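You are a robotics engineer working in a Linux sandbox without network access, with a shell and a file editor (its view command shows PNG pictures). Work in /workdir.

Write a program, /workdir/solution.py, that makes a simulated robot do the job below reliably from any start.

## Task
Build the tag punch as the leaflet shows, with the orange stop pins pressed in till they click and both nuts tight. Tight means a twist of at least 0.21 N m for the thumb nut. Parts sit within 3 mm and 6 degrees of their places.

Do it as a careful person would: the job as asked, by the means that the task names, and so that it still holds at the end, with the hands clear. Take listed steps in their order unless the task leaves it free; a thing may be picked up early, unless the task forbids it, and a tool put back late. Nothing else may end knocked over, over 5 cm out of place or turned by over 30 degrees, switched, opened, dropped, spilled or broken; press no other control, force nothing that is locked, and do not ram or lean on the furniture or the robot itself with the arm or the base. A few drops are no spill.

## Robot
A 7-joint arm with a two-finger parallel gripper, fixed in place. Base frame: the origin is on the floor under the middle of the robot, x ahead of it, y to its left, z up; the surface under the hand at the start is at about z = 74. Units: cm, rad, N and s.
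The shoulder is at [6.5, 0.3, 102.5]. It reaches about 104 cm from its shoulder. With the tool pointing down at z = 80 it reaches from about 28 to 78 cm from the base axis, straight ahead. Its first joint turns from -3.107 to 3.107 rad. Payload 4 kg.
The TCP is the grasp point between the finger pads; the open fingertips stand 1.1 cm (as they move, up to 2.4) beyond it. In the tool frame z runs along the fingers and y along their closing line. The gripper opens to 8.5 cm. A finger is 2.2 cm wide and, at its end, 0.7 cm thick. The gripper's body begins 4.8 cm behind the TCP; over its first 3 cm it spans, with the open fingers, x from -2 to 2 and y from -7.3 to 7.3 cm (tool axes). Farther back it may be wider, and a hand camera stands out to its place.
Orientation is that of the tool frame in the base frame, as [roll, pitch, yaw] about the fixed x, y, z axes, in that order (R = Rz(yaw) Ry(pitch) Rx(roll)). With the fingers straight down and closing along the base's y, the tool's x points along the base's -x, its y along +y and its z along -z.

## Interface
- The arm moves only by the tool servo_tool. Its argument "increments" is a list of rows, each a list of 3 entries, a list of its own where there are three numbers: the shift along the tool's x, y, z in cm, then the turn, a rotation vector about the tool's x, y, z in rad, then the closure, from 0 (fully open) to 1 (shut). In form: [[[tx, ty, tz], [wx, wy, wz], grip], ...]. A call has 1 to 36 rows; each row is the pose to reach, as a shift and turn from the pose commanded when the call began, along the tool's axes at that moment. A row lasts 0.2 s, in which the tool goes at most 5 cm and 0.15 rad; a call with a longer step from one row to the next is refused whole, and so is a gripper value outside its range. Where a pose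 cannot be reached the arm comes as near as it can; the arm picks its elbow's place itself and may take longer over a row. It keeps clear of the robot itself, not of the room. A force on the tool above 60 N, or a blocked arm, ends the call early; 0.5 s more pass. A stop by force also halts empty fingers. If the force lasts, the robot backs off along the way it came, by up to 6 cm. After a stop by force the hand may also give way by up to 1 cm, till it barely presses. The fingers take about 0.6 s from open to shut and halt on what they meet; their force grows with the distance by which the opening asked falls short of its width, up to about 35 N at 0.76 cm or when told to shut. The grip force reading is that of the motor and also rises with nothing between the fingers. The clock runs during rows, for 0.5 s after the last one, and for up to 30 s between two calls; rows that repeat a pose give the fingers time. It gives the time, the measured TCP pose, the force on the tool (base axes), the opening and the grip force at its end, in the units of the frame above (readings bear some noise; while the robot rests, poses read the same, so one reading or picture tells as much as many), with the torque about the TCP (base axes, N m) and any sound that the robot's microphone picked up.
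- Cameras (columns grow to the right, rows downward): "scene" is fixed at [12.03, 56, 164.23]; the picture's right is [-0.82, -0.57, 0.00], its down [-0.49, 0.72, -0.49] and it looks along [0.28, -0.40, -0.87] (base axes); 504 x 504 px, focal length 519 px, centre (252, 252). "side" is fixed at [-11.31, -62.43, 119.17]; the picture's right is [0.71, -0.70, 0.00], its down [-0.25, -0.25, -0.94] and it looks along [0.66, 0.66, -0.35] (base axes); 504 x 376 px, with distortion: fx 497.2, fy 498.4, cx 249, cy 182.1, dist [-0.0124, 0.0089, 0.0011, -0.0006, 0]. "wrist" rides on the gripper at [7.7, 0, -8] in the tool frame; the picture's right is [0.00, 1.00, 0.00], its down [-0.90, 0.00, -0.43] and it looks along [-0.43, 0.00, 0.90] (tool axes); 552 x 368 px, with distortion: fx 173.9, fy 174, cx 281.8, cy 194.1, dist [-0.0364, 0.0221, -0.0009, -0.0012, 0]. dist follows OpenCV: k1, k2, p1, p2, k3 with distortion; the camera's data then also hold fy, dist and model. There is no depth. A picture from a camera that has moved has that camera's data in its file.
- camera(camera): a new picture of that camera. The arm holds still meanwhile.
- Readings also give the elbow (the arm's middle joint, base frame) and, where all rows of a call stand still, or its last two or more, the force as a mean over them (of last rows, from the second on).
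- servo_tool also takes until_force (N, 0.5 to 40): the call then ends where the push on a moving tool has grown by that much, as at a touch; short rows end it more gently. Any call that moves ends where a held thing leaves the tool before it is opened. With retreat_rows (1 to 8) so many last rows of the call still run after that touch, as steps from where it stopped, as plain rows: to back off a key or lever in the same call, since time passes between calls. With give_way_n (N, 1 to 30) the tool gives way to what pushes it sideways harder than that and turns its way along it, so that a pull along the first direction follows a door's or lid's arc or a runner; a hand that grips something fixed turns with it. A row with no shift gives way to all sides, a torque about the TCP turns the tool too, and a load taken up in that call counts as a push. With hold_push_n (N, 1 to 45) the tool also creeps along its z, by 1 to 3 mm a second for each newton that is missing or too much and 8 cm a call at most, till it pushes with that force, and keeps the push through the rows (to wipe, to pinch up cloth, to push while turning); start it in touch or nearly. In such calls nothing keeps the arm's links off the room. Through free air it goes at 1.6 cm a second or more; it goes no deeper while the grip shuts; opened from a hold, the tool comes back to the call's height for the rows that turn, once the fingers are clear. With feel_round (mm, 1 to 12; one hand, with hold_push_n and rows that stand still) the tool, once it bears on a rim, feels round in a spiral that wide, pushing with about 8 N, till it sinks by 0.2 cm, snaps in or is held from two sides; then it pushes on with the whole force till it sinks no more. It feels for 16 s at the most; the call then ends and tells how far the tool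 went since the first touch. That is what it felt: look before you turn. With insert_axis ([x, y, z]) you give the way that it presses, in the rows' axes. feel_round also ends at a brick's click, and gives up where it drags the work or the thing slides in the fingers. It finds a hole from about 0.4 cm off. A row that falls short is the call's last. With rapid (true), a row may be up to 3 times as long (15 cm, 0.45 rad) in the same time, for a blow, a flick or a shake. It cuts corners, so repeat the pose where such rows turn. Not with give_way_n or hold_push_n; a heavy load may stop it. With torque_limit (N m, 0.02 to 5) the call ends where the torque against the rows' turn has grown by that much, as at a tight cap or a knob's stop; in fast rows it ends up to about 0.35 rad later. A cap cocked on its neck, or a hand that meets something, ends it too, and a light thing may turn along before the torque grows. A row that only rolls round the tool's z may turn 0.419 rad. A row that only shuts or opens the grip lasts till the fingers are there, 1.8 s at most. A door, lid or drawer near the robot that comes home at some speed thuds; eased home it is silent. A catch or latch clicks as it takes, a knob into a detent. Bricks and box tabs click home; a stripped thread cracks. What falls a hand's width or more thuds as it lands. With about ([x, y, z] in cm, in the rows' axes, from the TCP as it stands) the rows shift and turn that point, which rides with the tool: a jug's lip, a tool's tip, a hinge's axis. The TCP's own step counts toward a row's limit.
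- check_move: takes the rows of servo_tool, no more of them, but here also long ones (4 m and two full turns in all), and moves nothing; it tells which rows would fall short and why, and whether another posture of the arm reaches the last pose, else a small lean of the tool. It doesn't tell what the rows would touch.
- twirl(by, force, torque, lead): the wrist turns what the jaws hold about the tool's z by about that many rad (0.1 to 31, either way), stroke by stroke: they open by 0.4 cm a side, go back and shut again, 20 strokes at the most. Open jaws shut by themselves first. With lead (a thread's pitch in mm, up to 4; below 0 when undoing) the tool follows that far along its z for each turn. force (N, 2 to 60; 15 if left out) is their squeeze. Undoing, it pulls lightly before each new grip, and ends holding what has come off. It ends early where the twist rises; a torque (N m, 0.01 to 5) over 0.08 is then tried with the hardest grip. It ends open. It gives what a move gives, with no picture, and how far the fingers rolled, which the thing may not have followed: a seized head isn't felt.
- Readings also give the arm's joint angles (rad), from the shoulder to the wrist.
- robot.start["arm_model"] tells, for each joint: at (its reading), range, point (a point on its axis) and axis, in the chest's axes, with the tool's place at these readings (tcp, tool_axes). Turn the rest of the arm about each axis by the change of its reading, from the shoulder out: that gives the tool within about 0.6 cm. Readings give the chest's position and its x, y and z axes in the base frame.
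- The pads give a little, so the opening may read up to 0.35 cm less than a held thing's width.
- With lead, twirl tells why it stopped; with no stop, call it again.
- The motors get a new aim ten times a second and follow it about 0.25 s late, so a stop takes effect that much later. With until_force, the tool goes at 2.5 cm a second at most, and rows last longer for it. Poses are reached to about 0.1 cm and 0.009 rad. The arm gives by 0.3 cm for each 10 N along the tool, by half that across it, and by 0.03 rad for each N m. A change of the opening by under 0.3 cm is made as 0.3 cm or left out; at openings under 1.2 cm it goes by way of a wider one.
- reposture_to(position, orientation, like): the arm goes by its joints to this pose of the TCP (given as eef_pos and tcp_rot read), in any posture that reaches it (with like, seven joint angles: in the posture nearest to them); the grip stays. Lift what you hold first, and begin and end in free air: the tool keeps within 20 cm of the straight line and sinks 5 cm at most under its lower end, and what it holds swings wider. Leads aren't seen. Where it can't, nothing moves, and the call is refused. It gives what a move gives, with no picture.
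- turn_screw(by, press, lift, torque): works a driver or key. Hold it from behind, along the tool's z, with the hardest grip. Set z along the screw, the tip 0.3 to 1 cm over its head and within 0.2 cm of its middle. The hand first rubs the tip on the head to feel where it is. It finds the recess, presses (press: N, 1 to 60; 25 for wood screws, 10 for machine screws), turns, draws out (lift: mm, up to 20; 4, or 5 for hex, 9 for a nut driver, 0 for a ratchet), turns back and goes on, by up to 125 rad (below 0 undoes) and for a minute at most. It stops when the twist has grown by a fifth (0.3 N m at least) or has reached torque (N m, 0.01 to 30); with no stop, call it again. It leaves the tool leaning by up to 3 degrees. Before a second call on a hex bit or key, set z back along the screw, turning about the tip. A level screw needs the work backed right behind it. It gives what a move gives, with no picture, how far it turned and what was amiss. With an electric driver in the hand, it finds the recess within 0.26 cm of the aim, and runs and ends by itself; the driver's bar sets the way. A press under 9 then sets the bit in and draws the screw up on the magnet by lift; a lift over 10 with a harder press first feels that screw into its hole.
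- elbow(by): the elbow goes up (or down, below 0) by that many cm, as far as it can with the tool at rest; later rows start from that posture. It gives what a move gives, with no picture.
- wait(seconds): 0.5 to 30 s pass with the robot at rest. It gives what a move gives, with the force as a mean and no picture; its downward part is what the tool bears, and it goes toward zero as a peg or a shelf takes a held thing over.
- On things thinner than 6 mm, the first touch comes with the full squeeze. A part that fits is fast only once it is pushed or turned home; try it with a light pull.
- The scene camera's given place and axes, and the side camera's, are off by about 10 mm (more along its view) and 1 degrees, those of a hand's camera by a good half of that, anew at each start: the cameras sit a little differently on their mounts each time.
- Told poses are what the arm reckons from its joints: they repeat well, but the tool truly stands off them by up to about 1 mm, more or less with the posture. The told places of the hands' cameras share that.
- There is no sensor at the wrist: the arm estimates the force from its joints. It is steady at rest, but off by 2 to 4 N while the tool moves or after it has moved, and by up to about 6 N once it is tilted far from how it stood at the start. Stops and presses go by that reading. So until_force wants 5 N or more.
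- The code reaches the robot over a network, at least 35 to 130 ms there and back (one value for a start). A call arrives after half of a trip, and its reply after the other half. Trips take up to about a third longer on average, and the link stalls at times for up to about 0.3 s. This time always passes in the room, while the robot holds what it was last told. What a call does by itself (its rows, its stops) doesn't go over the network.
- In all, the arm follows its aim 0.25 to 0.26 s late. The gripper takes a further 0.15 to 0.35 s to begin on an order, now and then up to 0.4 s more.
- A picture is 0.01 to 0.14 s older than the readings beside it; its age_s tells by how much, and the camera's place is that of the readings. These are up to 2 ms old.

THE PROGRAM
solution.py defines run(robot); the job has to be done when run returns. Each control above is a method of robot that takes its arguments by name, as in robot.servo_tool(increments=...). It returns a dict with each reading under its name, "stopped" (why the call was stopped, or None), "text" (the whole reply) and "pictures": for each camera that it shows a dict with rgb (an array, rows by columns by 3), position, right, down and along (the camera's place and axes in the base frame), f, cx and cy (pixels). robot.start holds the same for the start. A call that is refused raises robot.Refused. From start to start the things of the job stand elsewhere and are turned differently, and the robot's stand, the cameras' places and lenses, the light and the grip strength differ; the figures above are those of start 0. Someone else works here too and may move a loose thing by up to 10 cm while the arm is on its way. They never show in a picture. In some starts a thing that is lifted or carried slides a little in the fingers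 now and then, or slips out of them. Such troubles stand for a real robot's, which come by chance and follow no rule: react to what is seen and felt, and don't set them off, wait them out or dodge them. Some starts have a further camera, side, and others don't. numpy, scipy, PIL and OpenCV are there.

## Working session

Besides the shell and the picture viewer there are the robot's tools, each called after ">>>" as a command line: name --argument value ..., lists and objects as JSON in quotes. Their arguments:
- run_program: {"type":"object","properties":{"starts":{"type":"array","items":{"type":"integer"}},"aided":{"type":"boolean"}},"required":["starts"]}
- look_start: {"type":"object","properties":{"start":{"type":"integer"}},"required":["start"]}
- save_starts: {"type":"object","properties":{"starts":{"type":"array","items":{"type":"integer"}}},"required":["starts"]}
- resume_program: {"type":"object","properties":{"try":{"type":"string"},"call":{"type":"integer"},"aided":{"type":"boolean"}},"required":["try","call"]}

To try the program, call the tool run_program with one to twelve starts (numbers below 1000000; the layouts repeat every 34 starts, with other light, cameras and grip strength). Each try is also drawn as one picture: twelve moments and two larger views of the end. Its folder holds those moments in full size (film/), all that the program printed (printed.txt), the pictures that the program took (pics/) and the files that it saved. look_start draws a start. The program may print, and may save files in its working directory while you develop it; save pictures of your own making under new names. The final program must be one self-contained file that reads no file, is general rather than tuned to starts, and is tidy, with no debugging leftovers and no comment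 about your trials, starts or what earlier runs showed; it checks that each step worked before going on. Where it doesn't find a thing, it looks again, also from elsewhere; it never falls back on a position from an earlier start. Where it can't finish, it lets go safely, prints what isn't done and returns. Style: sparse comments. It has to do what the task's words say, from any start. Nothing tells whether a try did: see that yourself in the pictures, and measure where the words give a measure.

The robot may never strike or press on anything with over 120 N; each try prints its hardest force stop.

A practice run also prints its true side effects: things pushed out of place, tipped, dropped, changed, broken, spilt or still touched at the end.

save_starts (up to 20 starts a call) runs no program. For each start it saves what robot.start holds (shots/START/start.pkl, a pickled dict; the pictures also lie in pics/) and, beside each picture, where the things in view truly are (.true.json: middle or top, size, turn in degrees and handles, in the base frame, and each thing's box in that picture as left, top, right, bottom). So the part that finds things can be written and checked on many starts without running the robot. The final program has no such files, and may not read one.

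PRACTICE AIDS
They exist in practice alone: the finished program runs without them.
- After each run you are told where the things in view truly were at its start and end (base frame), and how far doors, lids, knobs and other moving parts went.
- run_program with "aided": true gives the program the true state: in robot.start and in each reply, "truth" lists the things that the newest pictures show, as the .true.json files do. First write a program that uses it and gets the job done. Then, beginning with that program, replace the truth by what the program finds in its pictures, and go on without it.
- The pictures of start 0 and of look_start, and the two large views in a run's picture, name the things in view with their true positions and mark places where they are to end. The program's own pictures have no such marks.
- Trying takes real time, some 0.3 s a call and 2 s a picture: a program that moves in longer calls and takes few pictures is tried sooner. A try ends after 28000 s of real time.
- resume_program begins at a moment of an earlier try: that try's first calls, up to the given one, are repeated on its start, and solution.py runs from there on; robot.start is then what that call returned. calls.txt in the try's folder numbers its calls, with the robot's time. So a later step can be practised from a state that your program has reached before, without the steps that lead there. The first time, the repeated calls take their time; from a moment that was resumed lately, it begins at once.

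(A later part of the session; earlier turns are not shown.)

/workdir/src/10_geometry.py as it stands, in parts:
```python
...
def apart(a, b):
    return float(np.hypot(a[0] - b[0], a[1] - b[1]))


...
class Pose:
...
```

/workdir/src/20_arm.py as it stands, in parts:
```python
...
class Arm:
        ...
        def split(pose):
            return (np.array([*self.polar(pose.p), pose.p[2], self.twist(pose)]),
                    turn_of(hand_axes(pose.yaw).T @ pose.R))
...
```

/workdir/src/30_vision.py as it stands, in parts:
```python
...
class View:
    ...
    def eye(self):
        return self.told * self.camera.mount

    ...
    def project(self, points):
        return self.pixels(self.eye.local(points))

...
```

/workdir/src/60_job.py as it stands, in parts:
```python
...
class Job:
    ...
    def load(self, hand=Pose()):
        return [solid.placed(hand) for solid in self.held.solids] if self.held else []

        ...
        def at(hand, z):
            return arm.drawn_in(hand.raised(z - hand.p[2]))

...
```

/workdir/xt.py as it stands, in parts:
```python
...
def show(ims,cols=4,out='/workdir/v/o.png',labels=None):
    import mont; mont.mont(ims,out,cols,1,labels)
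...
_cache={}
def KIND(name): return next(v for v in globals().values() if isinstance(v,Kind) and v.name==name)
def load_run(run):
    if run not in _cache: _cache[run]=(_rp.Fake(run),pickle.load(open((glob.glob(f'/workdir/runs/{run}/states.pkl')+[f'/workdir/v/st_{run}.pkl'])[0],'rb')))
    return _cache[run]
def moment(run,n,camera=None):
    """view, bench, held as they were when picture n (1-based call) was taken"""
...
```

>>> run_program --starts '[101,105,107,108,109,110,111,112]'

```text
start 101: the program ran to its end; ended at 889 s after 628 calls; force stops 0; side effects: none; picture: runs/040_start101/film.png
truly, at the start (base frame, cm): punch base middle [35.4, 53.1, 80.1], turned -45.0 degrees; die plate middle [13.7, 68.9, 75.6], turned 36.0 degrees; stripper plate middle [58.5, 36.3, 75.6], turned 40.0 degrees; punch plate middle [9.2, 75.2, 75.6], turned 36.0 degrees; head plate middle [69.1, 25.8, 75.3], turned 66.0 degrees; die button middle [12.5, 47.0, 74.9], turned 2.0 degrees; hole punch middle [38.4, 26.3, 76.4], turned -101.0 degrees; die button middle [17.1, 49.9, 74.9], turned -120.0 degrees; hole punch middle [41.4, 21.9, 76.4], turned -2.0 degrees; die button middle [27.7, 38.0, 74.9], turned 152.0 degrees; hole punch middle [47.7, 58.9, 76.4], turned -155.0 degrees; spacer collar middle [1.1, 60.5, 74.4], turned -165.0 degrees; rubber spring middle [18.3, 43.7, 75.2], turned 83.0 degrees; washer middle [29.9, 74.2, 75.3], turned -66.0 degrees; spacer collar middle [30.4, 42.8, 74.4], turned 81.0 degrees; rubber spring middle [22.9, 51.3, 75.2], turned 49.0 degrees
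truly, at the end (base frame, cm): punch base middle [35.4, 53.1, 80.1], turned -45.0 degrees; die plate middle [35.0, 52.7, 76.6], turned 135.0 degrees; stripper plate middle [35.0, 52.8, 78.2], turned 135.0 degrees; punch plate middle [35.0, 52.7, 81.4], turned 135.0 degrees; head plate middle [35.0, 52.7, 83.4], turned 135.0 degrees; die button middle [37.9, 49.8, 76.1], turned 43.0 degrees; hole punch middle [35.0, 52.8, 80.4], turned -101.0 degrees; die button middle [35.0, 52.7, 76.1], turned -119.0 degrees; hole punch middle [38.0, 49.8, 80.4], turned 58.0 degrees; die button middle [32.0, 55.6, 76.1], turned 62.0 degrees; hole punch middle [32.0, 55.7, 80.4], turned -125.0 degrees; spacer collar middle [40.5, 47.2, 77.4], turned 150.0 degrees; rubber spring middle [40.5, 47.1, 79.8], turned 55.0 degrees; washer middle [40.5, 47.1, 84.2], turned -62.0 degrees; spacer collar middle [29.5, 58.2, 77.4], turned 59.0 degrees; rubber spring middle [29.5, 58.2, 79.8], turned 19.0 degrees
The tag punch is built.

start 105: the program ran to its end; ended at 977 s after 700 calls; force stops 0; side effects: none; picture: runs/040_start105/film.png
truly, at the start (base frame, cm): punch base middle [44.9, 43.2, 80.1], turned 123.0 degrees; die plate middle [24.2, 58.3, 75.6], turned 56.0 degrees; stripper plate middle [59.3, 21.4, 75.6], turned 39.0 degrees; punch plate middle [17.8, 62.6, 75.6], turned 56.0 degrees; head plate middle [64.0, 8.6, 75.4], turned 15.0 degrees; die button middle [24.6, 38.0, 74.9], turned -133.0 degrees; hole punch middle [34.6, 37.2, 76.4], turned -57.0 degrees; die button middle [20.7, 41.9, 74.9], turned -149.0 degrees; hole punch middle [40.9, 32.8, 76.4], turned 119.0 degrees; die button middle [51.5, 56.0, 74.9], turned -163.0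 degrees; hole punch middle [42.5, 23.4, 76.4], turned -116.0 degrees; spacer collar middle [47.4, 59.8, 74.4], turned 76.0 degrees; rubber spring middle [27.3, 49.3, 75.2], turned -141.0 degrees; washer middle [33.1, 71.5, 75.3], turned -45.0 degrees; spacer collar middle [32.3, 34.3, 74.4], turned 39.0 degrees; rubber spring middle [31.7, 80.1, 75.2], turned 127.0 degrees
truly, at the end (base frame, cm): punch base middle [44.9, 43.2, 80.1], turned 123.0 degrees; die plate middle [45.4, 43.6, 76.6], turned 123.0 degrees; stripper plate middle [45.4, 43.6, 78.2], turned 123.0 degrees; punch plate middle [45.4, 43.6, 81.4], turned 123.0 degrees; head plate middle [45.4, 43.6, 83.4], turned 123.0 degrees; die button middle [45.4, 43.6, 76.1], turned -129.0 degrees; hole punch middle [45.4, 43.6, 80.4], turned -69.0 degrees; die button middle [43.1, 47.1, 76.1], turned 94.0 degrees; hole punch middle [47.7, 40.1, 80.4], turned 153.0 degrees; die button middle [47.7, 40.1, 76.1], turned -105.0 degrees; hole punch middle [43.1, 47.1, 80.4], turned -68.0 degrees; spacer collar middle [41.2, 50.1, 77.4], turned 48.0 degrees; rubber spring middle [49.6, 37.0, 79.8], turned -167.0 degrees; washer middle [41.1, 50.1, 84.2], turned -72.0 degrees; spacer collar middle [49.7, 37.0, 77.4], turned -7.0 degrees; rubber spring middle [41.1, 50.1, 79.8], turned 84.0 degrees
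Setback: the die button is not where it was seen.
The tag punch is built.

start 107: the program ran to its end; ended at 855 s after 640 calls; force stops 0; side effects: none; picture: runs/040_start107/film.png
truly, at the start (base frame, cm): punch base middle [20.3, 46.2, 80.1], turned -40.0 degrees; die plate middle [5.2, 61.5, 75.6], turned 33.0 degrees; stripper plate middle [50.0, 20.1, 75.6], turned 49.0 degrees; punch plate middle [1.0, 68.1, 75.6], turned 33.0 degrees; head plate middle [52.9, 7.3, 75.7], turned -109.0 degrees; die button middle [28.3, 24.1, 74.9], turned 86.0 degrees; hole punch middle [58.8, 36.9, 76.4], turned 85.0 degrees; die button middle [33.0, 48.6, 74.9], turned -144.0 degrees; hole punch middle [63.1, 33.1, 76.4], turned 23.0 degrees; die button middle [9.0, 54.5, 74.9], turned 108.0 degrees; hole punch middle [42.7, 54.2, 76.4], turned 147.0 degrees; spacer collar middle [4.1, 39.7, 74.4], turned -155.0 degrees; rubber spring middle [1.8, 45.0, 75.2], turned -108.0 degrees; washer middle [26.9, 75.1, 75.3], turned -56.0 degrees; spacer collar middle [32.4, 60.2, 74.4], turned 149.0 degrees; rubber spring middle [8.2, 44.3, 75.2], turned 137.0 degrees
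truly, at the end (base frame, cm): punch base middle [20.3, 46.2, 80.1], turned -40.0 degrees; die plate middle [20.0, 45.7, 76.6], turned 140.0 degrees; stripper plate middle [20.0, 45.7, 78.2], turned 140.0 degrees; punch plate middle [19.9, 45.7, 81.4], turned 140.0 degrees; head plate middle [20.0, 45.7, 83.4], turned -40.0 degrees; die button middle [23.1, 43.0, 76.1], turned 161.0 degrees; hole punch middle [20.0, 45.7, 80.4], turned 106.0 degrees; die button middle [16.8, 48.5, 76.1], turned 130.0 degrees; hole punch middle [23.1, 43.1, 80.4], turned 87.0 degrees; die button middle [19.9, 45.7, 76.1], turned 94.0 degrees; hole punch middle [16.7, 48.4, 80.4], turned -180.0 degrees; spacer collar middle [14.0, 50.8, 77.4], turned 160.0 degrees; rubber spring middle [25.9, 40.7, 79.8], turned -147.0 degrees; washer middle [25.9, 40.7, 84.2], turned -54.0 degrees; spacer collar middle [25.9, 40.6, 77.4], turned 138.0 degrees; rubber spring middle [14.0, 50.8, 79.8], turned 96.0 degrees
The tag punch is built.

start 108: the program ran to its end; ended at 885 s after 643 calls; force stops 0; side effects: none; picture: runs/040_start108/film.png
truly, at the start (base frame, cm): punch base middle [38.9, 42.5, 80.1], turned -45.0 degrees; die plate middle [20.5, 66.3, 75.6], turned 44.0 degrees; stripper plate middle [56.2, 19.5, 75.6], turned 43.0 degrees; punch plate middle [15.1, 71.9, 75.6], turned 44.0 degrees; head plate middle [65.0, 6.9, 75.2], turned -94.0 degrees; die button middle [27.0, 28.1, 74.9], turned -174.0 degrees; hole punch middle [34.7, 35.8, 76.4], turned -50.0 degrees; die button middle [40.7, 55.8, 74.9], turned 35.0 degrees; hole punch middle [48.7, 50.2, 76.4], turned 66.0 degrees; die button middle [9.2, 58.6, 74.9], turned 104.0 degrees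; hole punch middle [53.0, 44.5, 76.4], turned -38.0 degrees; spacer collar middle [32.5, 57.5, 74.4], turned -31.0 degrees; rubber spring middle [33.3, 29.5, 75.2], turned 144.0 degrees; washer middle [33.8, 64.7, 75.3], turned -43.0 degrees; spacer collar middle [54.4, 40.0, 74.4], turned -32.0 degrees; rubber spring middle [18.6, 44.2, 75.2], turned 45.0 degrees
truly, at the end (base frame, cm): punch base middle [39.0, 42.5, 80.1], turned -45.0 degrees; die plate middle [38.6, 42.1, 76.6], turned 135.0 degrees; stripper plate middle [38.6, 42.1, 78.2], turned 135.0 degrees; punch plate middle [38.6, 42.1, 81.4], turned 135.0 degrees; head plate middle [38.5, 42.1, 83.4], turned -45.0 degrees; die button middle [38.5, 42.1, 76.1], turned -162.0 degrees; hole punch middle [35.6, 45.1, 80.4], turned -6.0 degrees; die button middle [35.6, 45.0, 76.1], turned -57.0 degrees; hole punch middle [38.6, 42.1, 80.4], turned 65.0 degrees; die button middle [41.5, 39.1, 76.1], turned 131.0 degrees; spacer collar middle [44.1, 36.6, 77.4], turned -47.0 degrees; rubber spring middle [33.0, 47.6, 79.8], turned 145.0 degrees; washer middle [44.0, 36.5, 84.2], turned -42.0 degrees; spacer collar middle [33.1, 47.6, 77.4], turned -49.0 degrees; rubber spring middle [44.1, 36.6, 79.8], turned 15.0 degrees; washer middle [33.0, 47.6, 84.2], turned -42.0 degrees
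The tag punch is built.

start 109: the program ran to its end; ended at 836 s after 628 calls; force stops 0; side effects: none; picture: runs/040_start109/film.png
truly, at the start (base frame, cm): punch base middle [39.7, 47.2, 80.1], turned -42.0 degrees; die plate middle [18.9, 66.0, 75.6], turned 47.0 degrees; stripper plate middle [56.6, 19.6, 75.6], turned 33.0 degrees; punch plate middle [13.2, 71.3, 75.6], turned 47.0 degrees; head plate middle [80.4, 22.8, 74.6], turned 47.0 degrees; die button middle [48.3, 52.1, 74.9], turned -150.0 degrees; hole punch middle [40.5, 25.3, 76.4], turned 5.0 degrees; die button middle [31.3, 43.6, 74.9], turned 115.0 degrees; hole punch middle [48.5, 37.1, 76.4], turned -66.0 degrees; die button middle [40.6, 62.2, 74.9], turned -94.0 degrees; hole punch middle [38.8, 30.2, 76.4], turned -47.0 degrees; spacer collar middle [23.7, 58.7, 74.4], turned -156.0 degrees; rubber spring middle [27.8, 37.3, 75.2], turned 112.0 degrees; washer middle [32.2, 70.1, 75.3], turned -59.0 degrees; spacer collar middle [53.0, 48.9, 74.4], turned 127.0 degrees; rubber spring middle [10.6, 52.8, 75.2], turned 54.0 degrees
truly, at the end (base frame, cm): punch base middle [39.7, 47.2, 80.1], turned -42.0 degrees; die plate middle [39.3, 46.8, 76.6], turned 138.0 degrees; stripper plate middle [39.3, 46.8, 78.2], turned 138.0 degrees; punch plate middle [39.3, 46.8, 81.4], turned 138.0 degrees; head plate middle [39.3, 46.7, 83.4], turned 138.0 degrees; die button middle [39.3, 46.7, 76.1], turned -116.0 degrees; hole punch middle [42.4, 44.0, 80.4], turned 68.0 degrees; die button middle [36.3, 49.6, 76.1], turned 44.0 degrees; hole punch middle [36.2, 49.6, 80.4], turned -78.0 degrees; die button middle [42.4, 43.9, 76.1], turned -32.0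 degrees; hole punch middle [39.4, 46.8, 80.4], turned -46.0 degrees; spacer collar middle [45.0, 41.5, 77.4], turned -176.0 degrees; rubber spring middle [33.5, 52.0, 79.8], turned 99.0 degrees; washer middle [45.1, 41.5, 84.2], turned -57.0 degrees; spacer collar middle [33.6, 52.0, 77.4], turned 121.0 degrees; rubber spring middle [45.1, 41.5, 79.8], turned 11.0 degrees
The tag punch is built.

start 110: the program ran to its end; ended at 2902 s after 2036 calls; force stops 1, the hardest at 60 N; side effects: none; picture: runs/040_start110/film.png
truly, at the start (base frame, cm): punch base middle [39.1, 48.3, 80.1], turned -42.0 degrees; die plate middle [18.0, 72.6, 75.6], turned 42.0 degrees; stripper plate middle [61.2, 27.7, 75.6], turned 53.0 degrees; punch plate middle [12.7, 78.4, 75.6], turned 42.0 degrees; head plate middle [60.1, 11.8, 74.6], turned -168.0 degrees; die button middle [24.5, 63.7, 74.9], turned -1.0 degrees; hole punch middle [27.3, 47.0, 76.4], turned 76.0 degrees; die button middle [23.9, 48.9, 74.9], turned 61.0 degrees; hole punch middle [34.3, 28.9, 76.4], turned 92.0 degrees; die button middle [48.9, 21.5, 74.9], turned 47.0 degrees; hole punch middle [46.4, 18.1, 76.4], turned -57.0 degrees; spacer collar middle [47.6, 54.0, 74.4], turned 60.0 degrees; rubber spring middle [15.5, 46.6, 75.2], turned -13.0 degrees; washer middle [26.9, 71.3, 75.3], turned -42.0 degrees; spacer collar middle [53.6, 49.4, 74.4], turned -54.0 degrees; rubber spring middle [26.6, 55.5, 75.2], turned -79.0 degrees
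truly, at the end (base frame, cm): punch base middle [39.1, 48.3, 80.1], turned -42.0 degrees; die plate middle [38.7, 47.9, 76.6], turned 138.0 degrees; stripper plate middle [38.7, 47.9, 78.2], turned 138.0 degrees; punch plate middle [38.7, 47.8, 81.4], turned 138.0 degrees; head plate middle [38.7, 47.9, 83.4], turned -42.0 degrees; die button middle [38.7, 47.8, 76.1], turned -1.0 degrees; hole punch middle [35.6, 50.7, 80.4], turned 106.0 degrees; die button middle [35.6, 50.7, 76.1], turned -71.0 degrees; hole punch middle [38.7, 47.9, 80.4], turned 95.0 degrees; die button middle [41.8, 45.1, 76.1], turned 90.0 degrees; hole punch middle [41.8, 45.0, 80.4], turned 6.0 degrees; spacer collar middle [32.9, 53.1, 77.4], turned 66.0 degrees; rubber spring middle [44.5, 42.7, 79.8], turned -41.0 degrees; washer middle [44.5, 42.6, 84.2], turned -60.0 degrees; spacer collar middle [44.5, 42.7, 77.4], turned -60.0 degrees; rubber spring middle [32.9, 53.2, 79.8], turned -150.0 degrees
Setback: the stripper plate slipped out of the fingers.
Setback: the head plate slipped out of the fingers.
Setback: the thumb nut slipped out of the fingers.
Setback: the thumb nut is not seen in its seat.
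Setback: the thumb nut is not seen in its seat.
Setback: the thumb nut is not seen in its seat.
Setback: the thumb nut is not seen in its seat.
Setback: the thumb nut is not seen in its seat.
Setback: the thumb nut is not seen in its seat.
Setback: the thumb nut is not seen in its seat.
Setback: the thumb nut slipped out of the fingers.
Setback: the thumb nut is not seen in its seat.
Setback: the thumb nut is not seen in its seat.
Setback: the thumb nut is not seen in its seat.
Setback: the thumb nut is not seen in its seat.
Setback: the thumb nut is not seen in its seat.
Setback: the thumb nut is not seen in its seat.
Not done: thumb nut, tightening the nuts

start 111: the program ran to its end; ended at 819 s after 624 calls; force stops 0; side effects: none; picture: runs/040_start111/film.png
truly, at the start (base frame, cm): punch base middle [26.5, 44.5, 80.1], turned 144.0 degrees; die plate middle [5.6, 59.3, 75.6], turned 38.0 degrees; stripper plate middle [49.4, 14.3, 75.6], turned 28.0 degrees; punch plate middle [0.7, 65.4, 75.6], turned 38.0 degrees; head plate middle [48.7, 3.7, 75.8], turned -165.0 degrees; die button middle [16.6, 40.4, 74.9], turned -131.0 degrees; hole punch middle [28.2, 24.1, 76.4], turned -6.0 degrees; die button middle [14.9, 37.1, 74.9], turned -42.0 degrees; hole punch middle [45.7, 33.5, 76.4], turned -143.0 degrees; die button middle [11.3, 35.3, 74.9], turned 11.0 degrees; hole punch middle [41.5, 31.9, 76.4], turned -59.0 degrees; spacer collar middle [10.0, 46.2, 74.4], turned -91.0 degrees; rubber spring middle [40.5, 38.8, 75.2], turned -132.0 degrees; washer middle [29.0, 62.1, 75.3], turned -70.0 degrees; spacer collar middle [18.6, 62.5, 74.4], turned -103.0 degrees; rubber spring middle [50.3, 45.9, 75.2], turned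 -32.0 degrees
truly, at the end (base frame, cm): punch base middle [26.5, 44.5, 80.1], turned 144.0 degrees; die plate middle [26.9, 45.0, 76.6], turned 144.0 degrees; stripper plate middle [26.9, 45.0, 78.2], turned 144.0 degrees; punch plate middle [26.9, 44.9, 81.4], turned 144.0 degrees; head plate middle [26.9, 44.9, 83.4], turned -36.0 degrees; die button middle [30.2, 42.4, 76.1], turned -89.0 degrees; hole punch middle [27.0, 44.9, 80.4], turned 1.0 degrees; die button middle [26.9, 44.9, 76.1], turned -39.0 degrees; hole punch middle [23.6, 47.5, 80.4], turned -91.0 degrees; die button middle [23.5, 47.4, 76.1], turned -82.0 degrees; hole punch middle [30.3, 42.5, 80.4], turned -5.0 degrees; spacer collar middle [33.2, 40.3, 77.4], turned -129.0 degrees; rubber spring middle [33.2, 40.3, 79.8], turned -110.0 degrees; washer middle [20.6, 49.6, 84.2], turned -28.0 degrees; rubber spring middle [20.6, 49.6, 79.8], turned -52.0 degrees; washer middle [33.2, 40.4, 84.2], turned -30.0 degrees
The tag punch is built.

start 112: the program ran to its end; ended at 908 s after 650 calls; force stops 0; side effects: none; picture: runs/040_start112/film.png
truly, at the start (base frame, cm): punch base middle [44.8, 46.9, 80.1], turned -48.0 degrees; die plate middle [15.0, 71.3, 75.6], turned 40.0 degrees; stripper plate middle [60.6, 27.8, 75.6], turned 43.0 degrees; punch plate middle [10.0, 77.2, 75.6], turned 40.0 degrees; head plate middle [71.8, 27.0, 75.7], turned 31.0 degrees; die button middle [29.0, 50.5, 74.9], turned 14.0 degrees; hole punch middle [60.4, 9.9, 76.4], turned 126.0 degrees; die button middle [29.7, 41.4, 74.9], turned 57.0 degrees; hole punch middle [43.2, 36.6, 76.4], turned 111.0 degrees; die button middle [26.2, 35.9, 74.9], turned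 123.0 degrees; hole punch middle [61.2, 48.0, 76.4], turned 79.0 degrees; spacer collar middle [24.2, 58.4, 74.4], turned -104.0 degrees; rubber spring middle [52.0, 54.2, 75.2], turned 56.0 degrees; washer middle [32.0, 73.3, 75.3], turned -31.0 degrees; spacer collar middle [20.4, 51.3, 74.4], turned 114.0 degrees; rubber spring middle [29.6, 82.1, 75.2], turned 42.0 degrees
truly, at the end (base frame, cm): punch base middle [44.8, 46.9, 80.1], turned -48.0 degrees; die plate middle [44.4, 46.5, 76.6], turned 132.0 degrees; stripper plate middle [44.4, 46.5, 78.2], turned 132.0 degrees; punch plate middle [44.4, 46.5, 81.4], turned 132.0 degrees; head plate middle [44.4, 46.5, 83.4], turned 132.0 degrees; die button middle [44.4, 46.5, 76.1], turned 26.0 degrees; hole punch middle [47.2, 43.4, 80.4], turned -163.0 degrees; die button middle [41.6, 49.6, 76.1], turned -37.0 degrees; hole punch middle [41.6, 49.6, 80.4], turned 153.0 degrees; die button middle [47.2, 43.4, 76.1], turned 178.0 degrees; hole punch middle [44.4, 46.5, 80.4], turned 76.0 degrees; spacer collar middle [39.1, 52.3, 77.4], turned -134.0 degrees; rubber spring middle [39.1, 52.3, 79.8], turned 55.0 degrees; washer middle [49.6, 40.8, 84.2], turned -64.0 degrees; spacer collar middle [49.6, 40.7, 77.4], turned 90.0 degrees; rubber spring middle [49.6, 40.8, 79.8], turned 39.0 degrees
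The tag punch is built.
```

```bash
cd /workdir; awk '/^head plate/{p=1} p' runs/040_start110/log.txt | grep -v "made out.*False" | cut -c1-460 | head -70
```

```text
head plate t924 #657 at [60.1 11.7 74.1] lean 0.0/0.0 along 0.0 gap 0.70 twist -0.0 [0.99 [-0.05  0.03 -0.29]] [0.96 [ 0.01 -0.02  0.09]] along[0.93 0.93 0.0] [0.93 [-0.    0.02  0.04]] open 4.0 held [-0.03  0.   -0.  ]
{#670 stops so far: 1, the hardest at 60 N stopped in row 7: the held thing left the tool; the commanded pose is now the measured one} 
  SETBACK #671 the head plate slipped out of the fingers ['mean force: [0.76, 1.16, -0.54]', 'stops so far: 1, the hardest at 60 N']

recover t942 #671 base [0.75, 0.75] [38.748 47.805 73.975] -0.738
leaflet 0.83 [60.2 56.1 74.4] -0.66
base[0.78 [-0.01  0.01] -0.001] mount [-0.254 -0.054 -0.014] [0.009 0.006 0.001]
seen[0.33 0.00 [-0.02  0.12 -0.79]] leaflet 0.98 [60.2 56.1 74.5] -0.67
   pin block 0.98/0.68 0.21/0.28;   washer stand 0.74/0.52 0.26/0.54;   head plate 0.99/0.66 0.46/0.33;   washer 0.88/0.85 0.66/0.87 0.30/0.47;   thumb nut 0.95/0.83 1.00/0.60;clutter 2484

head plate t1012 #716 leads 0.80[60.2 11.7 74.6] 0.37[81.2  6.7 74.6]

  search at [60.1 11.5 74.6] #717
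   made out 0.98 [59.7 11.1 74.6] -> 0.95 [60.07 11.52 74.58] [-0.    0.02  1.  ] True
at [60.1 11.5 74. ] lean 0.0/0.0 along 0.0 gap 0.70 twist 0.1 [1.00 [-0.   -0.03 -0.24]] [0.97 [-0.02  0.01  0.11]] along[0.89 0.89 0.0] [0.94 [0.   0.01 0.03]] open 4.0 held [-0.01  0.   -0.01]
  spin 3.14 twist 1.4 along[0.90 0.90 -0.0] hold[0.70 [ 0.02 -0.01  0.  ] [0.008 0.002 0.006] | 0.88 [-0.01 -0.04  0.11] -0.01] base[0.53 [-0.01  0.01] -0.000] (-0.1 -0.2 -3.0 F-3)->10.15 F[ 2.  1. -3.] (0.4 -0.3 -2.8 F-2)->8.89 F[ 0.  2. -2.] seen[0.90 1.00 [0.02 0.03 0.02]] 
washer t1083 #758 at [31.4 67.2 75.1] lean 0.1/0.1 along 0.8 gap 0.70 twist -0.4 [1.00 [ 0.02  0.03 -0.  ]] [1.00 [ 0.    0.01 -0.  ]] [0.99 [-0.01 -0.01 -0.  ]] open 2.39 held [-0.01  0.   -0.  ]
  spin 1.57 twist -0.3 hold[0.61 [-0.02 -0.02 -0.  ] [-0.001 -0.008  0.   ] | 0.64 [-0.   -0.02  0.02] -0.04] base[0.99 [ 0.01 -0.01] -0.001] (-0.2 -0.4 -3.0 F0)->10.48 F[ 1.  0. -0.] seen[0.82 0.65 [ 0.02  0.01 -0.09]] 
washer t1116 #784 at [27.  71.2 75.1] lean 0.2/0.2 along 0.8 gap 0.70 twist -0.2 [1.00 [ 0.02  0.02 -0.  ]] [0.95 [-0.01  0.01 -0.  ]] [0.90 [ 0.03  0.01 -0.  ]] open 2.32 held [0.01 0.   0.01]
  spin 1.57 twist -0.0 hold[0.76 [-0.02 -0.03 -0.  ] [ 0.003 -0.007 -0.   ] | 0.78 [ 0.   -0.03  0.02] -0.04] base[1.00 [-0.01 -0.  ] 0.001] (0.2 0.2 -3.2 F-1)->10.44 F[2. 2. 0.] seen[0.76 0.38 [ 0.    0.02 -0.16]] 
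thumb nut t1150 #810 at [29.6 41.7 74. ] lean 0.0/0.0 along 0.0 gap 0.70 twist -0.0 [1.00 [-0.01  0.07  0.  ]] [0.99 [-0.01 -0.01  0.  ]] [0.97 [-0.   -0.02  0.  ]] open 3.0 held [-0.06  0.    0.02]
  spin 1.57 twist -0.3 hold[0.83 [-0.02 -0.03  0.  ] [0.009 0.009 0.   ] | 0.83 [-0.02 -0.03  0.  ] 0.01] base[1.00 [0.02 0.04] -0.000] (-0.1 0.3 -3.2 F-3)->11.07 F[ 0.  1. -3.] seen[0.67 0.93 [0.01 0.02 0.08]] 
thumb nut t1181 #836 at [17.7 56.7 74. ] lean 0.0/0.0 along 0.0 gap 0.70 twist -0.1 [1.00 [0.01 0.06 0.  ]] [0.97 [ 0.    0.01 -0.  ]] [0.96 [ 0.   -0.01 -0.  ]] open 2.93 held [-0.05  0.    0.03]
  spin 1.57 twist -0.0 {#850 stops so far: 1, the hardest at 60 N stopped in row 5: the held thing left the tool; the commanded pose is now the measured one} 
  SETBACK #851 the thumb nut slipped out of the fingers ['mean force: [0.27, 0.98, -1.6]', 'stops so far: 1, the hardest at 60 N']

recover t1199 #851 base [0.92, 0.93] [38.755 47.816 73.975] -0.739
leaflet 0.80 [60.3 56.  74.5] -0.66
base[0.94 [-0.  0.] -0.000] mount [-0.254 -0.054 -0.014] [0.009 0.006 0.001]
seen[0.20 0.00 [0.01 0.01 0.12]] leaflet 0.91 [60.3 56.1 74.5] -0.67
   pin block 0.97/0.63 0.18/0.33;   washer stand 0.75/0.86 0.28/0.54;   thumb nut 0.80/0.79 0.29/0.27;clutter 2447

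thumb nut t1260 #895 leads 0.78[22.2 54.9 74.8] 0.32[20.  54.4 80.2] 0.48[33.2 52.4 86.2] 0.37[31.2 52.4 77.8] 0.26[24.  53.4 79.8] 0.29[32.7 54.1 85.2]

  search at [22.  55.1 74.7] #896
   made out 0.78 [22.  55.  74.8] -> 0.58 [22.06 55.15 74.75] [0. 0. 1.] True
at [22.1 55.2 74. ] lean 0.0/0.0 along 0.0 gap 0.70 twist 0.0 [0.84 [-0.02  0.12 -0.  ]] [0.53 [ 0.01  0.01 -0.  ]] [0.48 [ 0.01 -0.11  0.  ]] open 3.0 held [-0.15  0.    0.01]
  spin 1.57 twist -0.0 hold[0.52 [-0.01 -0.04 -0.  ] [ 0.003 -0.011 -0.   ] | 0.60 [ 0.01 -0.04 -0.26] -0.03] base[1.00 [-0.02  0.02] 0.001] (0.6 0.1 -3.5 F-1)->11.03 F[ 3.  1. -0.] seen[0.58 0.84 [ 0.01 -0.   -0.89]] 
  SETBACK #934 the thumb nut is not seen in its seat ['mean force: [2.49, 2.12, -1.0]', 'stops so far: 1, the hardest at 60 N']

recover t1320 #934 base [0.94, 0.93] [38.76  47.815 73.982] -0.738
leaflet 0.83 [60.3 56.1 74.3] -0.66
base[0.95 [-0.01 -0.  ] -0.000] mount [-0.254 -0.054 -0.014] [0.009 0.006 0.001]
seen[0.74 0.90 [-0.02  0.06 -0.98]] leaflet 0.93 [60.3 56.1 74.4] -0.67
   pin block 0.97/0.76 0.19/0.32;   washer stand 0.86/0.86 0.29/0.53;   thumb nut;clutter 2509

thumb nut t1385 #979 leads 0.66[44.6 42.5 84.8] 0.42[46.6 41.  79.8] 0.43[33.4 53.5 83.2] 0.25[42.6 43.3 88.2] 0.21[41.9 45.  76.2] 0.19[44.1 44.3 80.8]

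  search at [44.6 42.8 90.2] #980
   made out 0.76 [44.6 42.6 84.8] -> 0.66 [44.53 42.61 84.88] [0.09 0.07 0.99] True
   made out 0.34 [45.2 40.2 78.2] -> 0.38 [45.09 40.71 80.59] [ 0.74 -0.67  0.08] True
at [44.5 42.6 84.1] lean 0.1/0.0 along 0.0 gap 0.70 twist -0.2 [0.67 [0. 0. 0.]] [0.69 [ 0.01 -0.   -0.02]] [0.62 [-0. -0.  0.]] open 2.95 held [-0.01  0.    0.03]
draw off [0.1  0.07 0.99]   spin 1.57 twist -0.0 hold[0.59 [ 0.07 -0.06 -0.  ] [ 0.005 -0.023 -0.   ] | 0.59 [ 0.02 -0.06 -0.06] -0.02] base[0.99 [-0.02  0.01] -0.000] (0.2 -0.4 -2.7 F-2)->11.08 F[ 2.  1. -2.] seen[0.55 0.83 [-0.01  0.   -1.03]] 
  SETBACK #1020 the thumb nut is not seen in its seat ['mean force: [2.19, 1.26, -2.52]', 'stops so far: 1, the hardest at 60 N']

recover t1444 #1020 base [0.93, 0.93] [38.773 47.787 73.981] -0.738
leaflet 0.80 [60.2 56.1 74.4] -0.66
base[0.96 [-0.03  0.  ] 0.000] mount [-0.254 -0.054 -0.014] [0.009 0.006 0.001]
seen[0.71 0.80 [-0.01  0.06 -0.99]] leaflet 0.95 [60.2 56.  74.5] -0.67
   pin block 0.98/0.69 0.25/0.35;   washer stand 0.77/0.87 0.26/0.54;   thumb nut;clutter 2472

thumb nut t1507 #1064 leads 0.60[44.7 42.9 83.8] 0.64[33.2 52.6 86.2] 0.31[40.7 43.1 78.8] 0.42[32.  54.1 84.8] 0.28[39.  45.4 76.8] 0.24[52.  28.9 76.2]

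  search at [44.5 42.6 90.3] #1065
   made out 0.78 [44.6 42.6 84.8] -> 0.66 [44.55 42.6  84.89] [0.04 0.08 1.  ] True
   made out 0.41 [45.3 39.7 75.2] -> 0.12 [45.66 40.06 75.79] [-0.78  0.31  0.55] True
at [44.5 42.5 84.1] lean 0.1/0.0 along 0.0 gap 0.70 twist 0.3 [0.68 [-0.01  0.01 -0.02]] [0.70 [ 0.01  0.01 -0.02]] [0.62 [-0.   -0.   -0.01]] open 2.95 held [-0.02  0.    0.01]
draw off [0.03 0.08 1.  ]   spin 1.57 twist -0.0 hold[0.50 [-0.01 -0.06 -0.  ] [-0.007 -0.018 -0.   ] | 0.52 [ 0.02 -0.05  0.02] -0.03] base[1.00 [-0.02  0.05] -0.001] (0.1 0.1 -3.2 F-0)->11.02 F[ 1.  2. -1.] seen[0.61 0.83 [-0.01  0.01 -0.88]] 
  SETBACK #1105 the thumb nut is not seen in its seat ['mean force: [1.56, 1.84, -0.89]', 'stops so far: 1, the hardest at 60 N']
```

View /workdir/runs/040_start110/film.png

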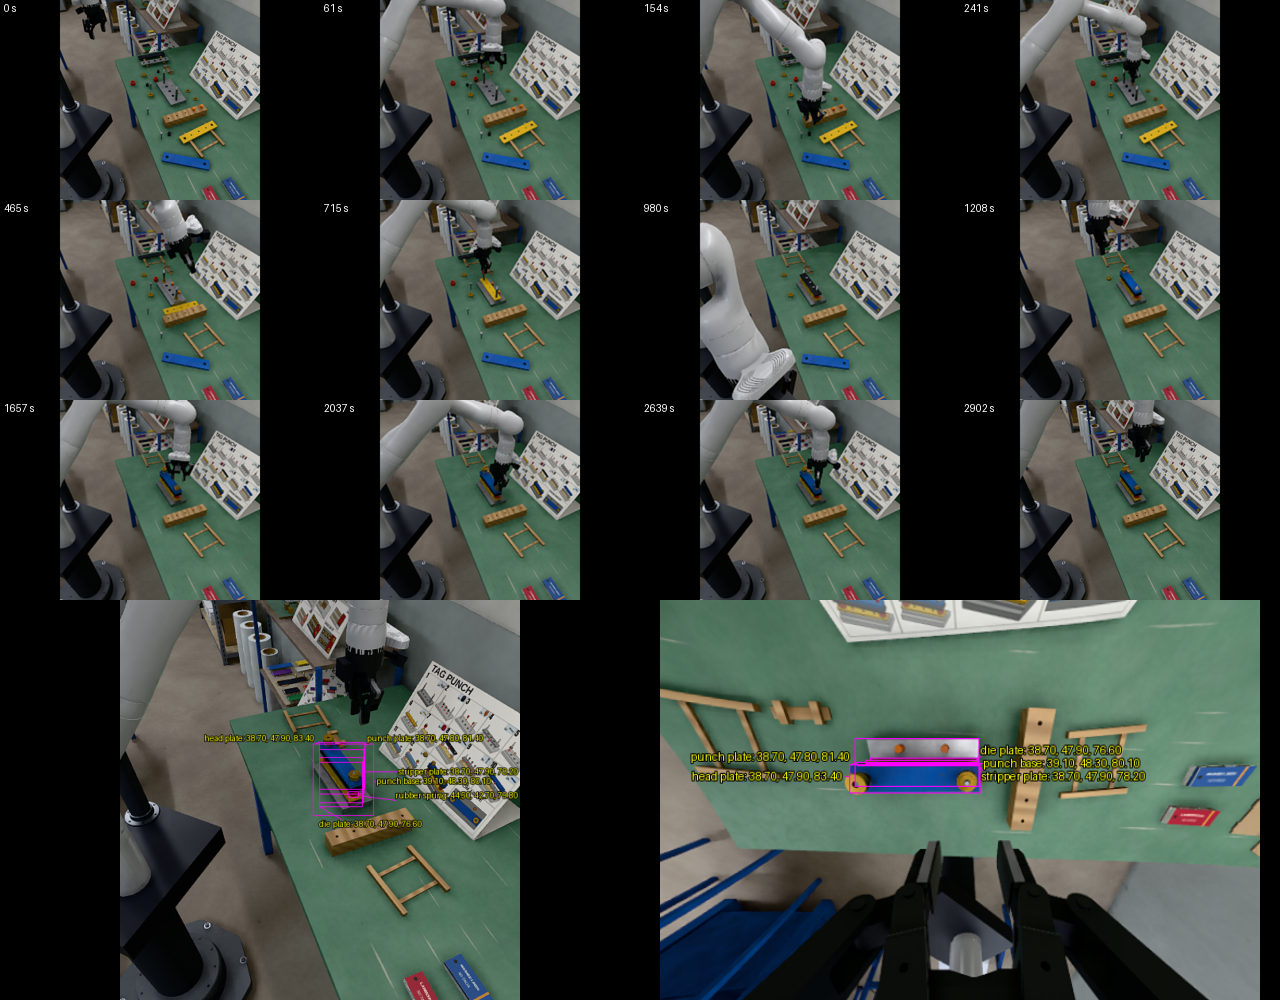

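```bash
cd /workdir; cat > t83.py <<'E'
from xt import *
run=sys.argv[1]; f,st=load_run(run); ims=[];L=[]
def crop(n,p,r=3.0):
    v,b,h=moment(run,n); c=v.project(np.array([p]))[0]; d=np.linalg.norm(v.eye.p-p); R=174*r/d*1.2; S=130/R
    M=np.array([[S,0,130-S*c[0]],[0,S,130-S*c[1]]])
    ims.append(cv2.warpAffine(np.clip(v.image[...,::-1],0,255).astype(np.uint8),M,(260,260),flags=cv2.INTER_CUBIC)); L.append(str(n))
for a,b,p in eval(sys.argv[2]):
    for n in sorted(st):
        if a<=n<=b: crop(n,np.array(p))
show(ims,6,labels=L)
E
python3 t83.py 040_start110 "[(837,848,(17.7,56.7,74.75)),(897,921,(22.1,55.2,74.75)),(930,935,(44.5,42.6,85)),(981,993,(44.5,42.6,85))]"; grep -n "force\|60 N" runs/040_start110/log.txt | head -5 | cut -c1-600
```

```text
15:  spin 1.57 twist -0.2 hold[0.67 [-0.04 -0.04 -0.  ] [-0.002  0.014  0.   ] | 0.70 [-0.04 -0.04  0.  ] 0.02] base[0.93 [ 0.02 -0.04] 0.001] base[0.97 [0.01 0.02] -0.000] <-0.02 0.02 -0.11 F[-1.  1.  2.]><-0.01 0.03 -0.16 F[-1.  0.  5.]><-0.01 0.03 -0.19 F[-2. -1.  8.]><0.01 0.04 -0.30 F[-2. -2. 11.]><0.00 0.03 -0.34 F[-2. -0. 13.]><-0.02 0.02 -0.38 F[-2. -1. 16.]><-0.01 0.02 -0.42 F[-3. -3. 20.]><0.05 0.08 -0.50 F[-3. -2. 22.]><0.05 0.08 -0.51 F[-2. -3. 24.]>(1.4 0.3 -5.1 F27)seen[0.78 1.00 [ 0.01  0.01 -0.24]] <0.03 -0.01 0.57 F[ 1. -0.  0.]><-0.03 -0.01 0.36 F[-0.  0.  1.]><-0.03 -0.01 0.
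17:  spin 1.57 twist -0.1 hold[0.76 [-0.04 -0.04 -0.  ] [-0.     0.017  0.   ] | 0.79 [-0.05 -0.03 -0.01] 0.02] base[0.95 [-0.02  0.01] -0.002] base[1.00 [-0.   -0.02] -0.001] <-0.00 0.06 -0.16 F[-1.  1.  2.]><-0.00 0.06 -0.19 F[-1. -0.  6.]><0.01 0.00 -0.31 F[-2.  0.  8.]><-0.00 0.00 -0.34 F[-2. -1. 11.]><-0.01 0.03 -0.40 F[-3. -2. 14.]><-0.01 0.03 -0.45 F[-4. -2. 17.]>{#213 heard: snap stops so far: 1, the hardest at 60 N} <-0.00 0.04 -0.85 F[-3. -2. 14.]>(0.7 0.3 -8.5 F17)seen[0.76 1.00 [ 0.02  0.01 -0.45]] 
25:  spin 3.14 twist 1.4 {#322 heard: thud stops so far: 1, the hardest at 60 N stopped in row 13: the held thing left the tool; the commanded pose is now the measured one} 
26:  SETBACK #323 the stripper plate slipped out of the fingers ['mean force: [0.68, 1.56, -1.43]', 'stops so far: 1, the hardest at 60 N']
65:{#670 stops so far: 1, the hardest at 60 N stopped in row 7: the held thing left the tool; the commanded pose is now the measured one} 
```

View /workdir/v/o.png

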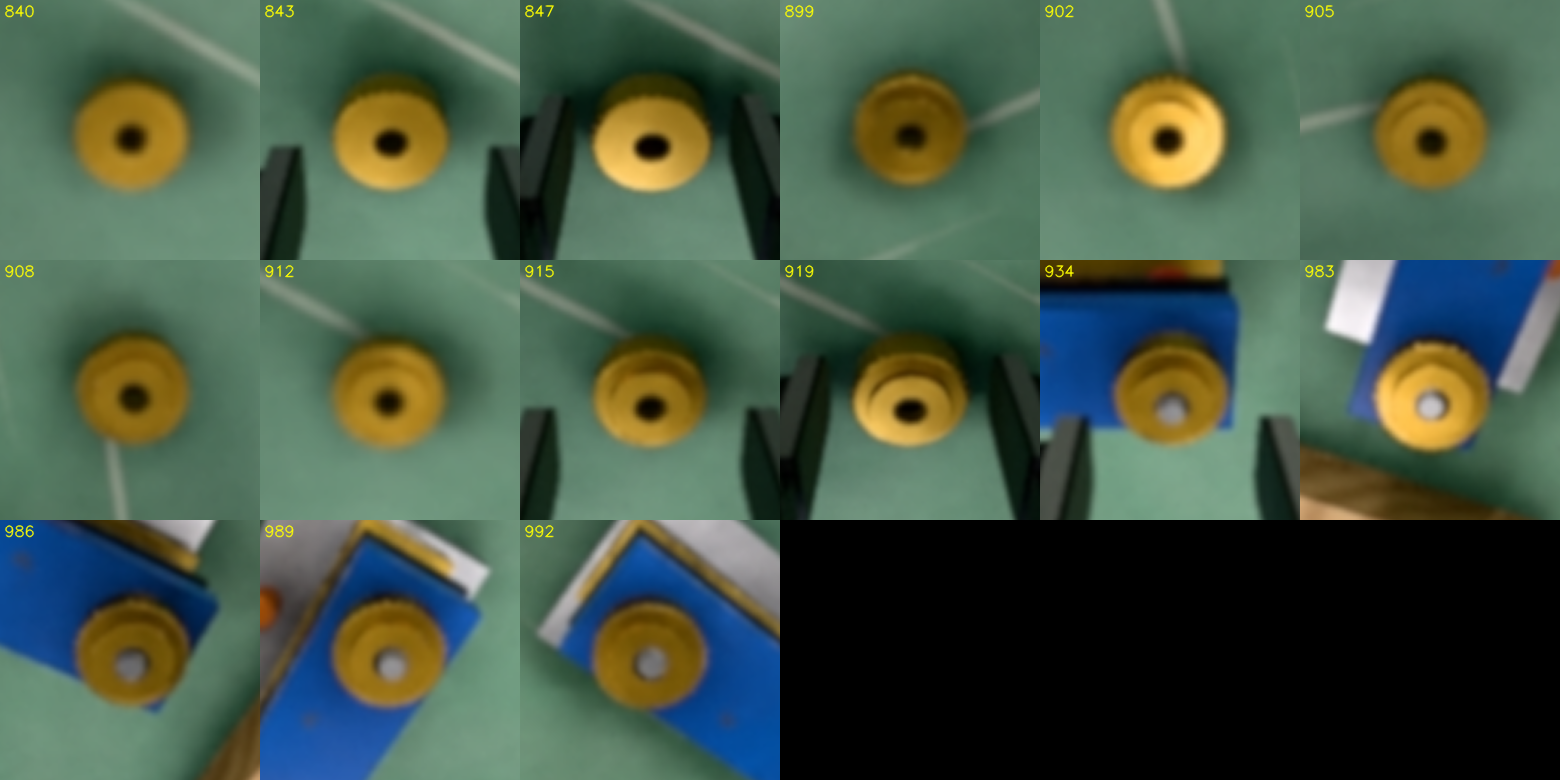

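```bash
cd /workdir; cat > t84.py <<'E'
from xt import *
import re,os
ims=[];L=[]
def crop(run,n,p,r=2.0):
    v,b,h=moment(run,n); c=v.project(np.array([p]))[0]; d=np.linalg.norm(v.eye.p-p); R=174*r/d*1.2; S=80/R
    M=np.array([[S,0,80-S*c[0]],[0,S,80-S*c[1]]])
    ims.append(cv2.warpAffine(np.clip(255*(v.image[...,::-1]/255)**.6,0,255).astype(np.uint8),M,(160,160),flags=cv2.INTER_CUBIC)); L.append(run[-4:]+' '+str(n))
kind=sys.argv[1]
for f in sorted(glob.glob('runs/0*/tape.pkl')):
    run=f.split('/')[1]
    if not (os.path.exists(f'runs/{run}/states.pkl') or os.path.exists(f'v/st_{run}.pkl')): continue
    st=pickle.load(open((glob.glob(f'/workdir/runs/{run}/states.pkl')+[f'/workdir/v/st_{run}.pkl'])[0],'rb'))
    ns=sorted(st); done=[]
    for i,n in enumerate(ns):
        for k,(p,R) in st[n]['loose']:
            if k==kind and abs(R[2,2])<.5:
                m=Pose(p,R).at(KIND(k).centre)
                if any(apart(m,d)<1.5 for d in done) or len(ims)>=60: continue
                done.append(m)
                for q in ns[i-4:i]+[ns[i+1]]: crop(run,q,m,float(sys.argv[2]))
    _cache.clear()
show(ims,10,labels=L); print(len(ims))
E
python3 t84.py "die button" 1.6
```

```text
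Traceback (most recent call last):
  File "/workdir/t84.py", line 21, in <module>
    _cache.clear()
    ^^^^^^
NameError: name '_cache' is not defined
```

View /workdir/v/o.png

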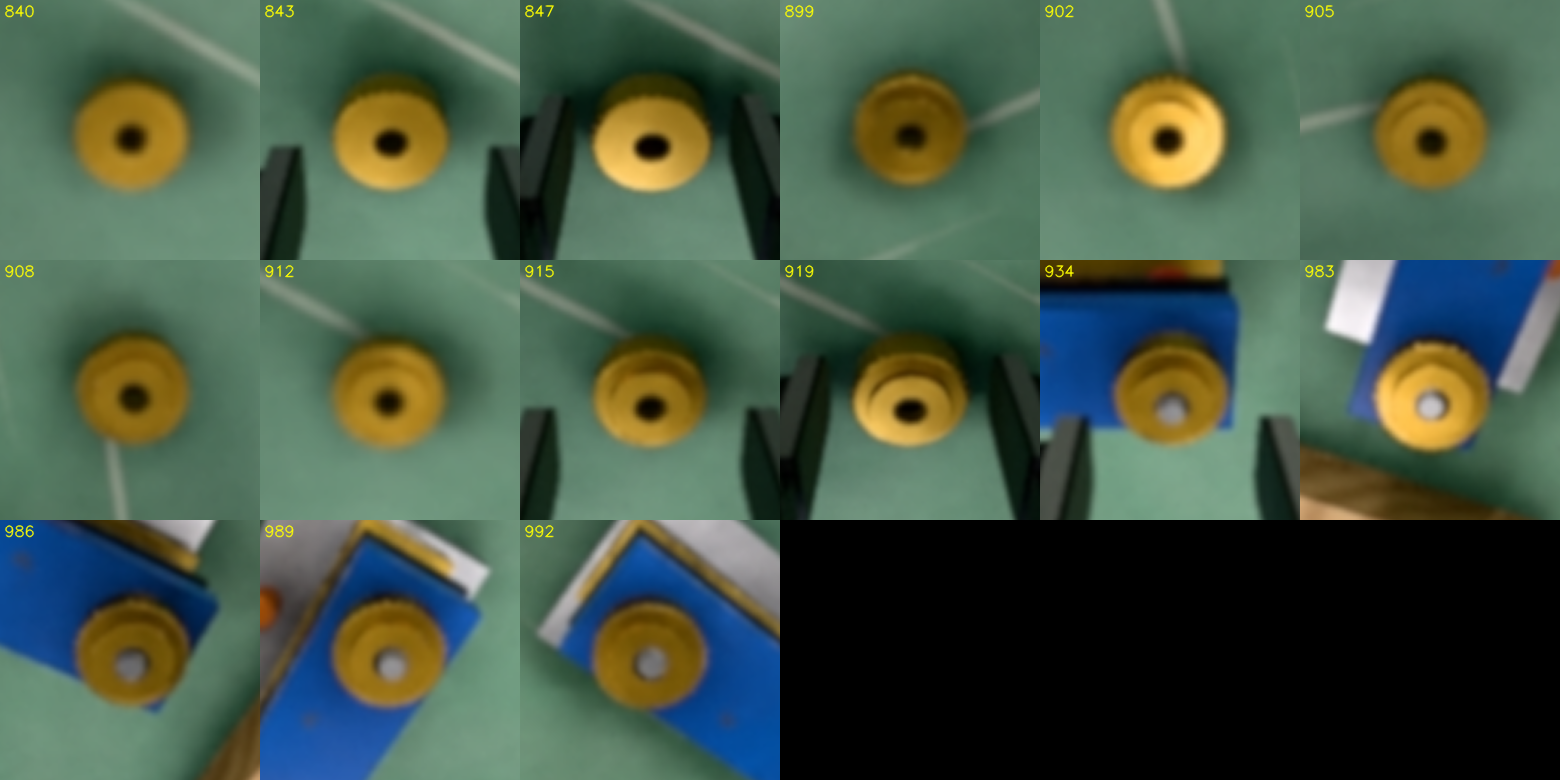

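```bash
cd /workdir; sed -i 's/^    _cache.clear()/    xt._cache.clear()/; s/^import re,os/import re,os,xt/' t84.py; python3 t84.py "die button" 1.6 && cp v/o.png v/o1.png; python3 t84.py "rubber spring" 2.3 && cp v/o.png v/o2.png
```

```text
5Traceback (most recent call last):
  File "/workdir/t84.py", line 22, in <module>
    show(ims,10,labels=L); print(len(ims))
    ~~~~^^^^^^^^^^^^^^^^^
  File "/workdir/xt.py", line 23, in show
    import mont; mont.mont(ims,out,cols,1,labels)
                 ~~~~~~~~~^^^^^^^^^^^^^^^^^^^^^^^
  File "/workdir/mont.py", line 8, in mont
    H=max(x.shape[0] for x in o);W=max(x.shape[1] for x in o)
ValueError: max() iterable argument is empty
```

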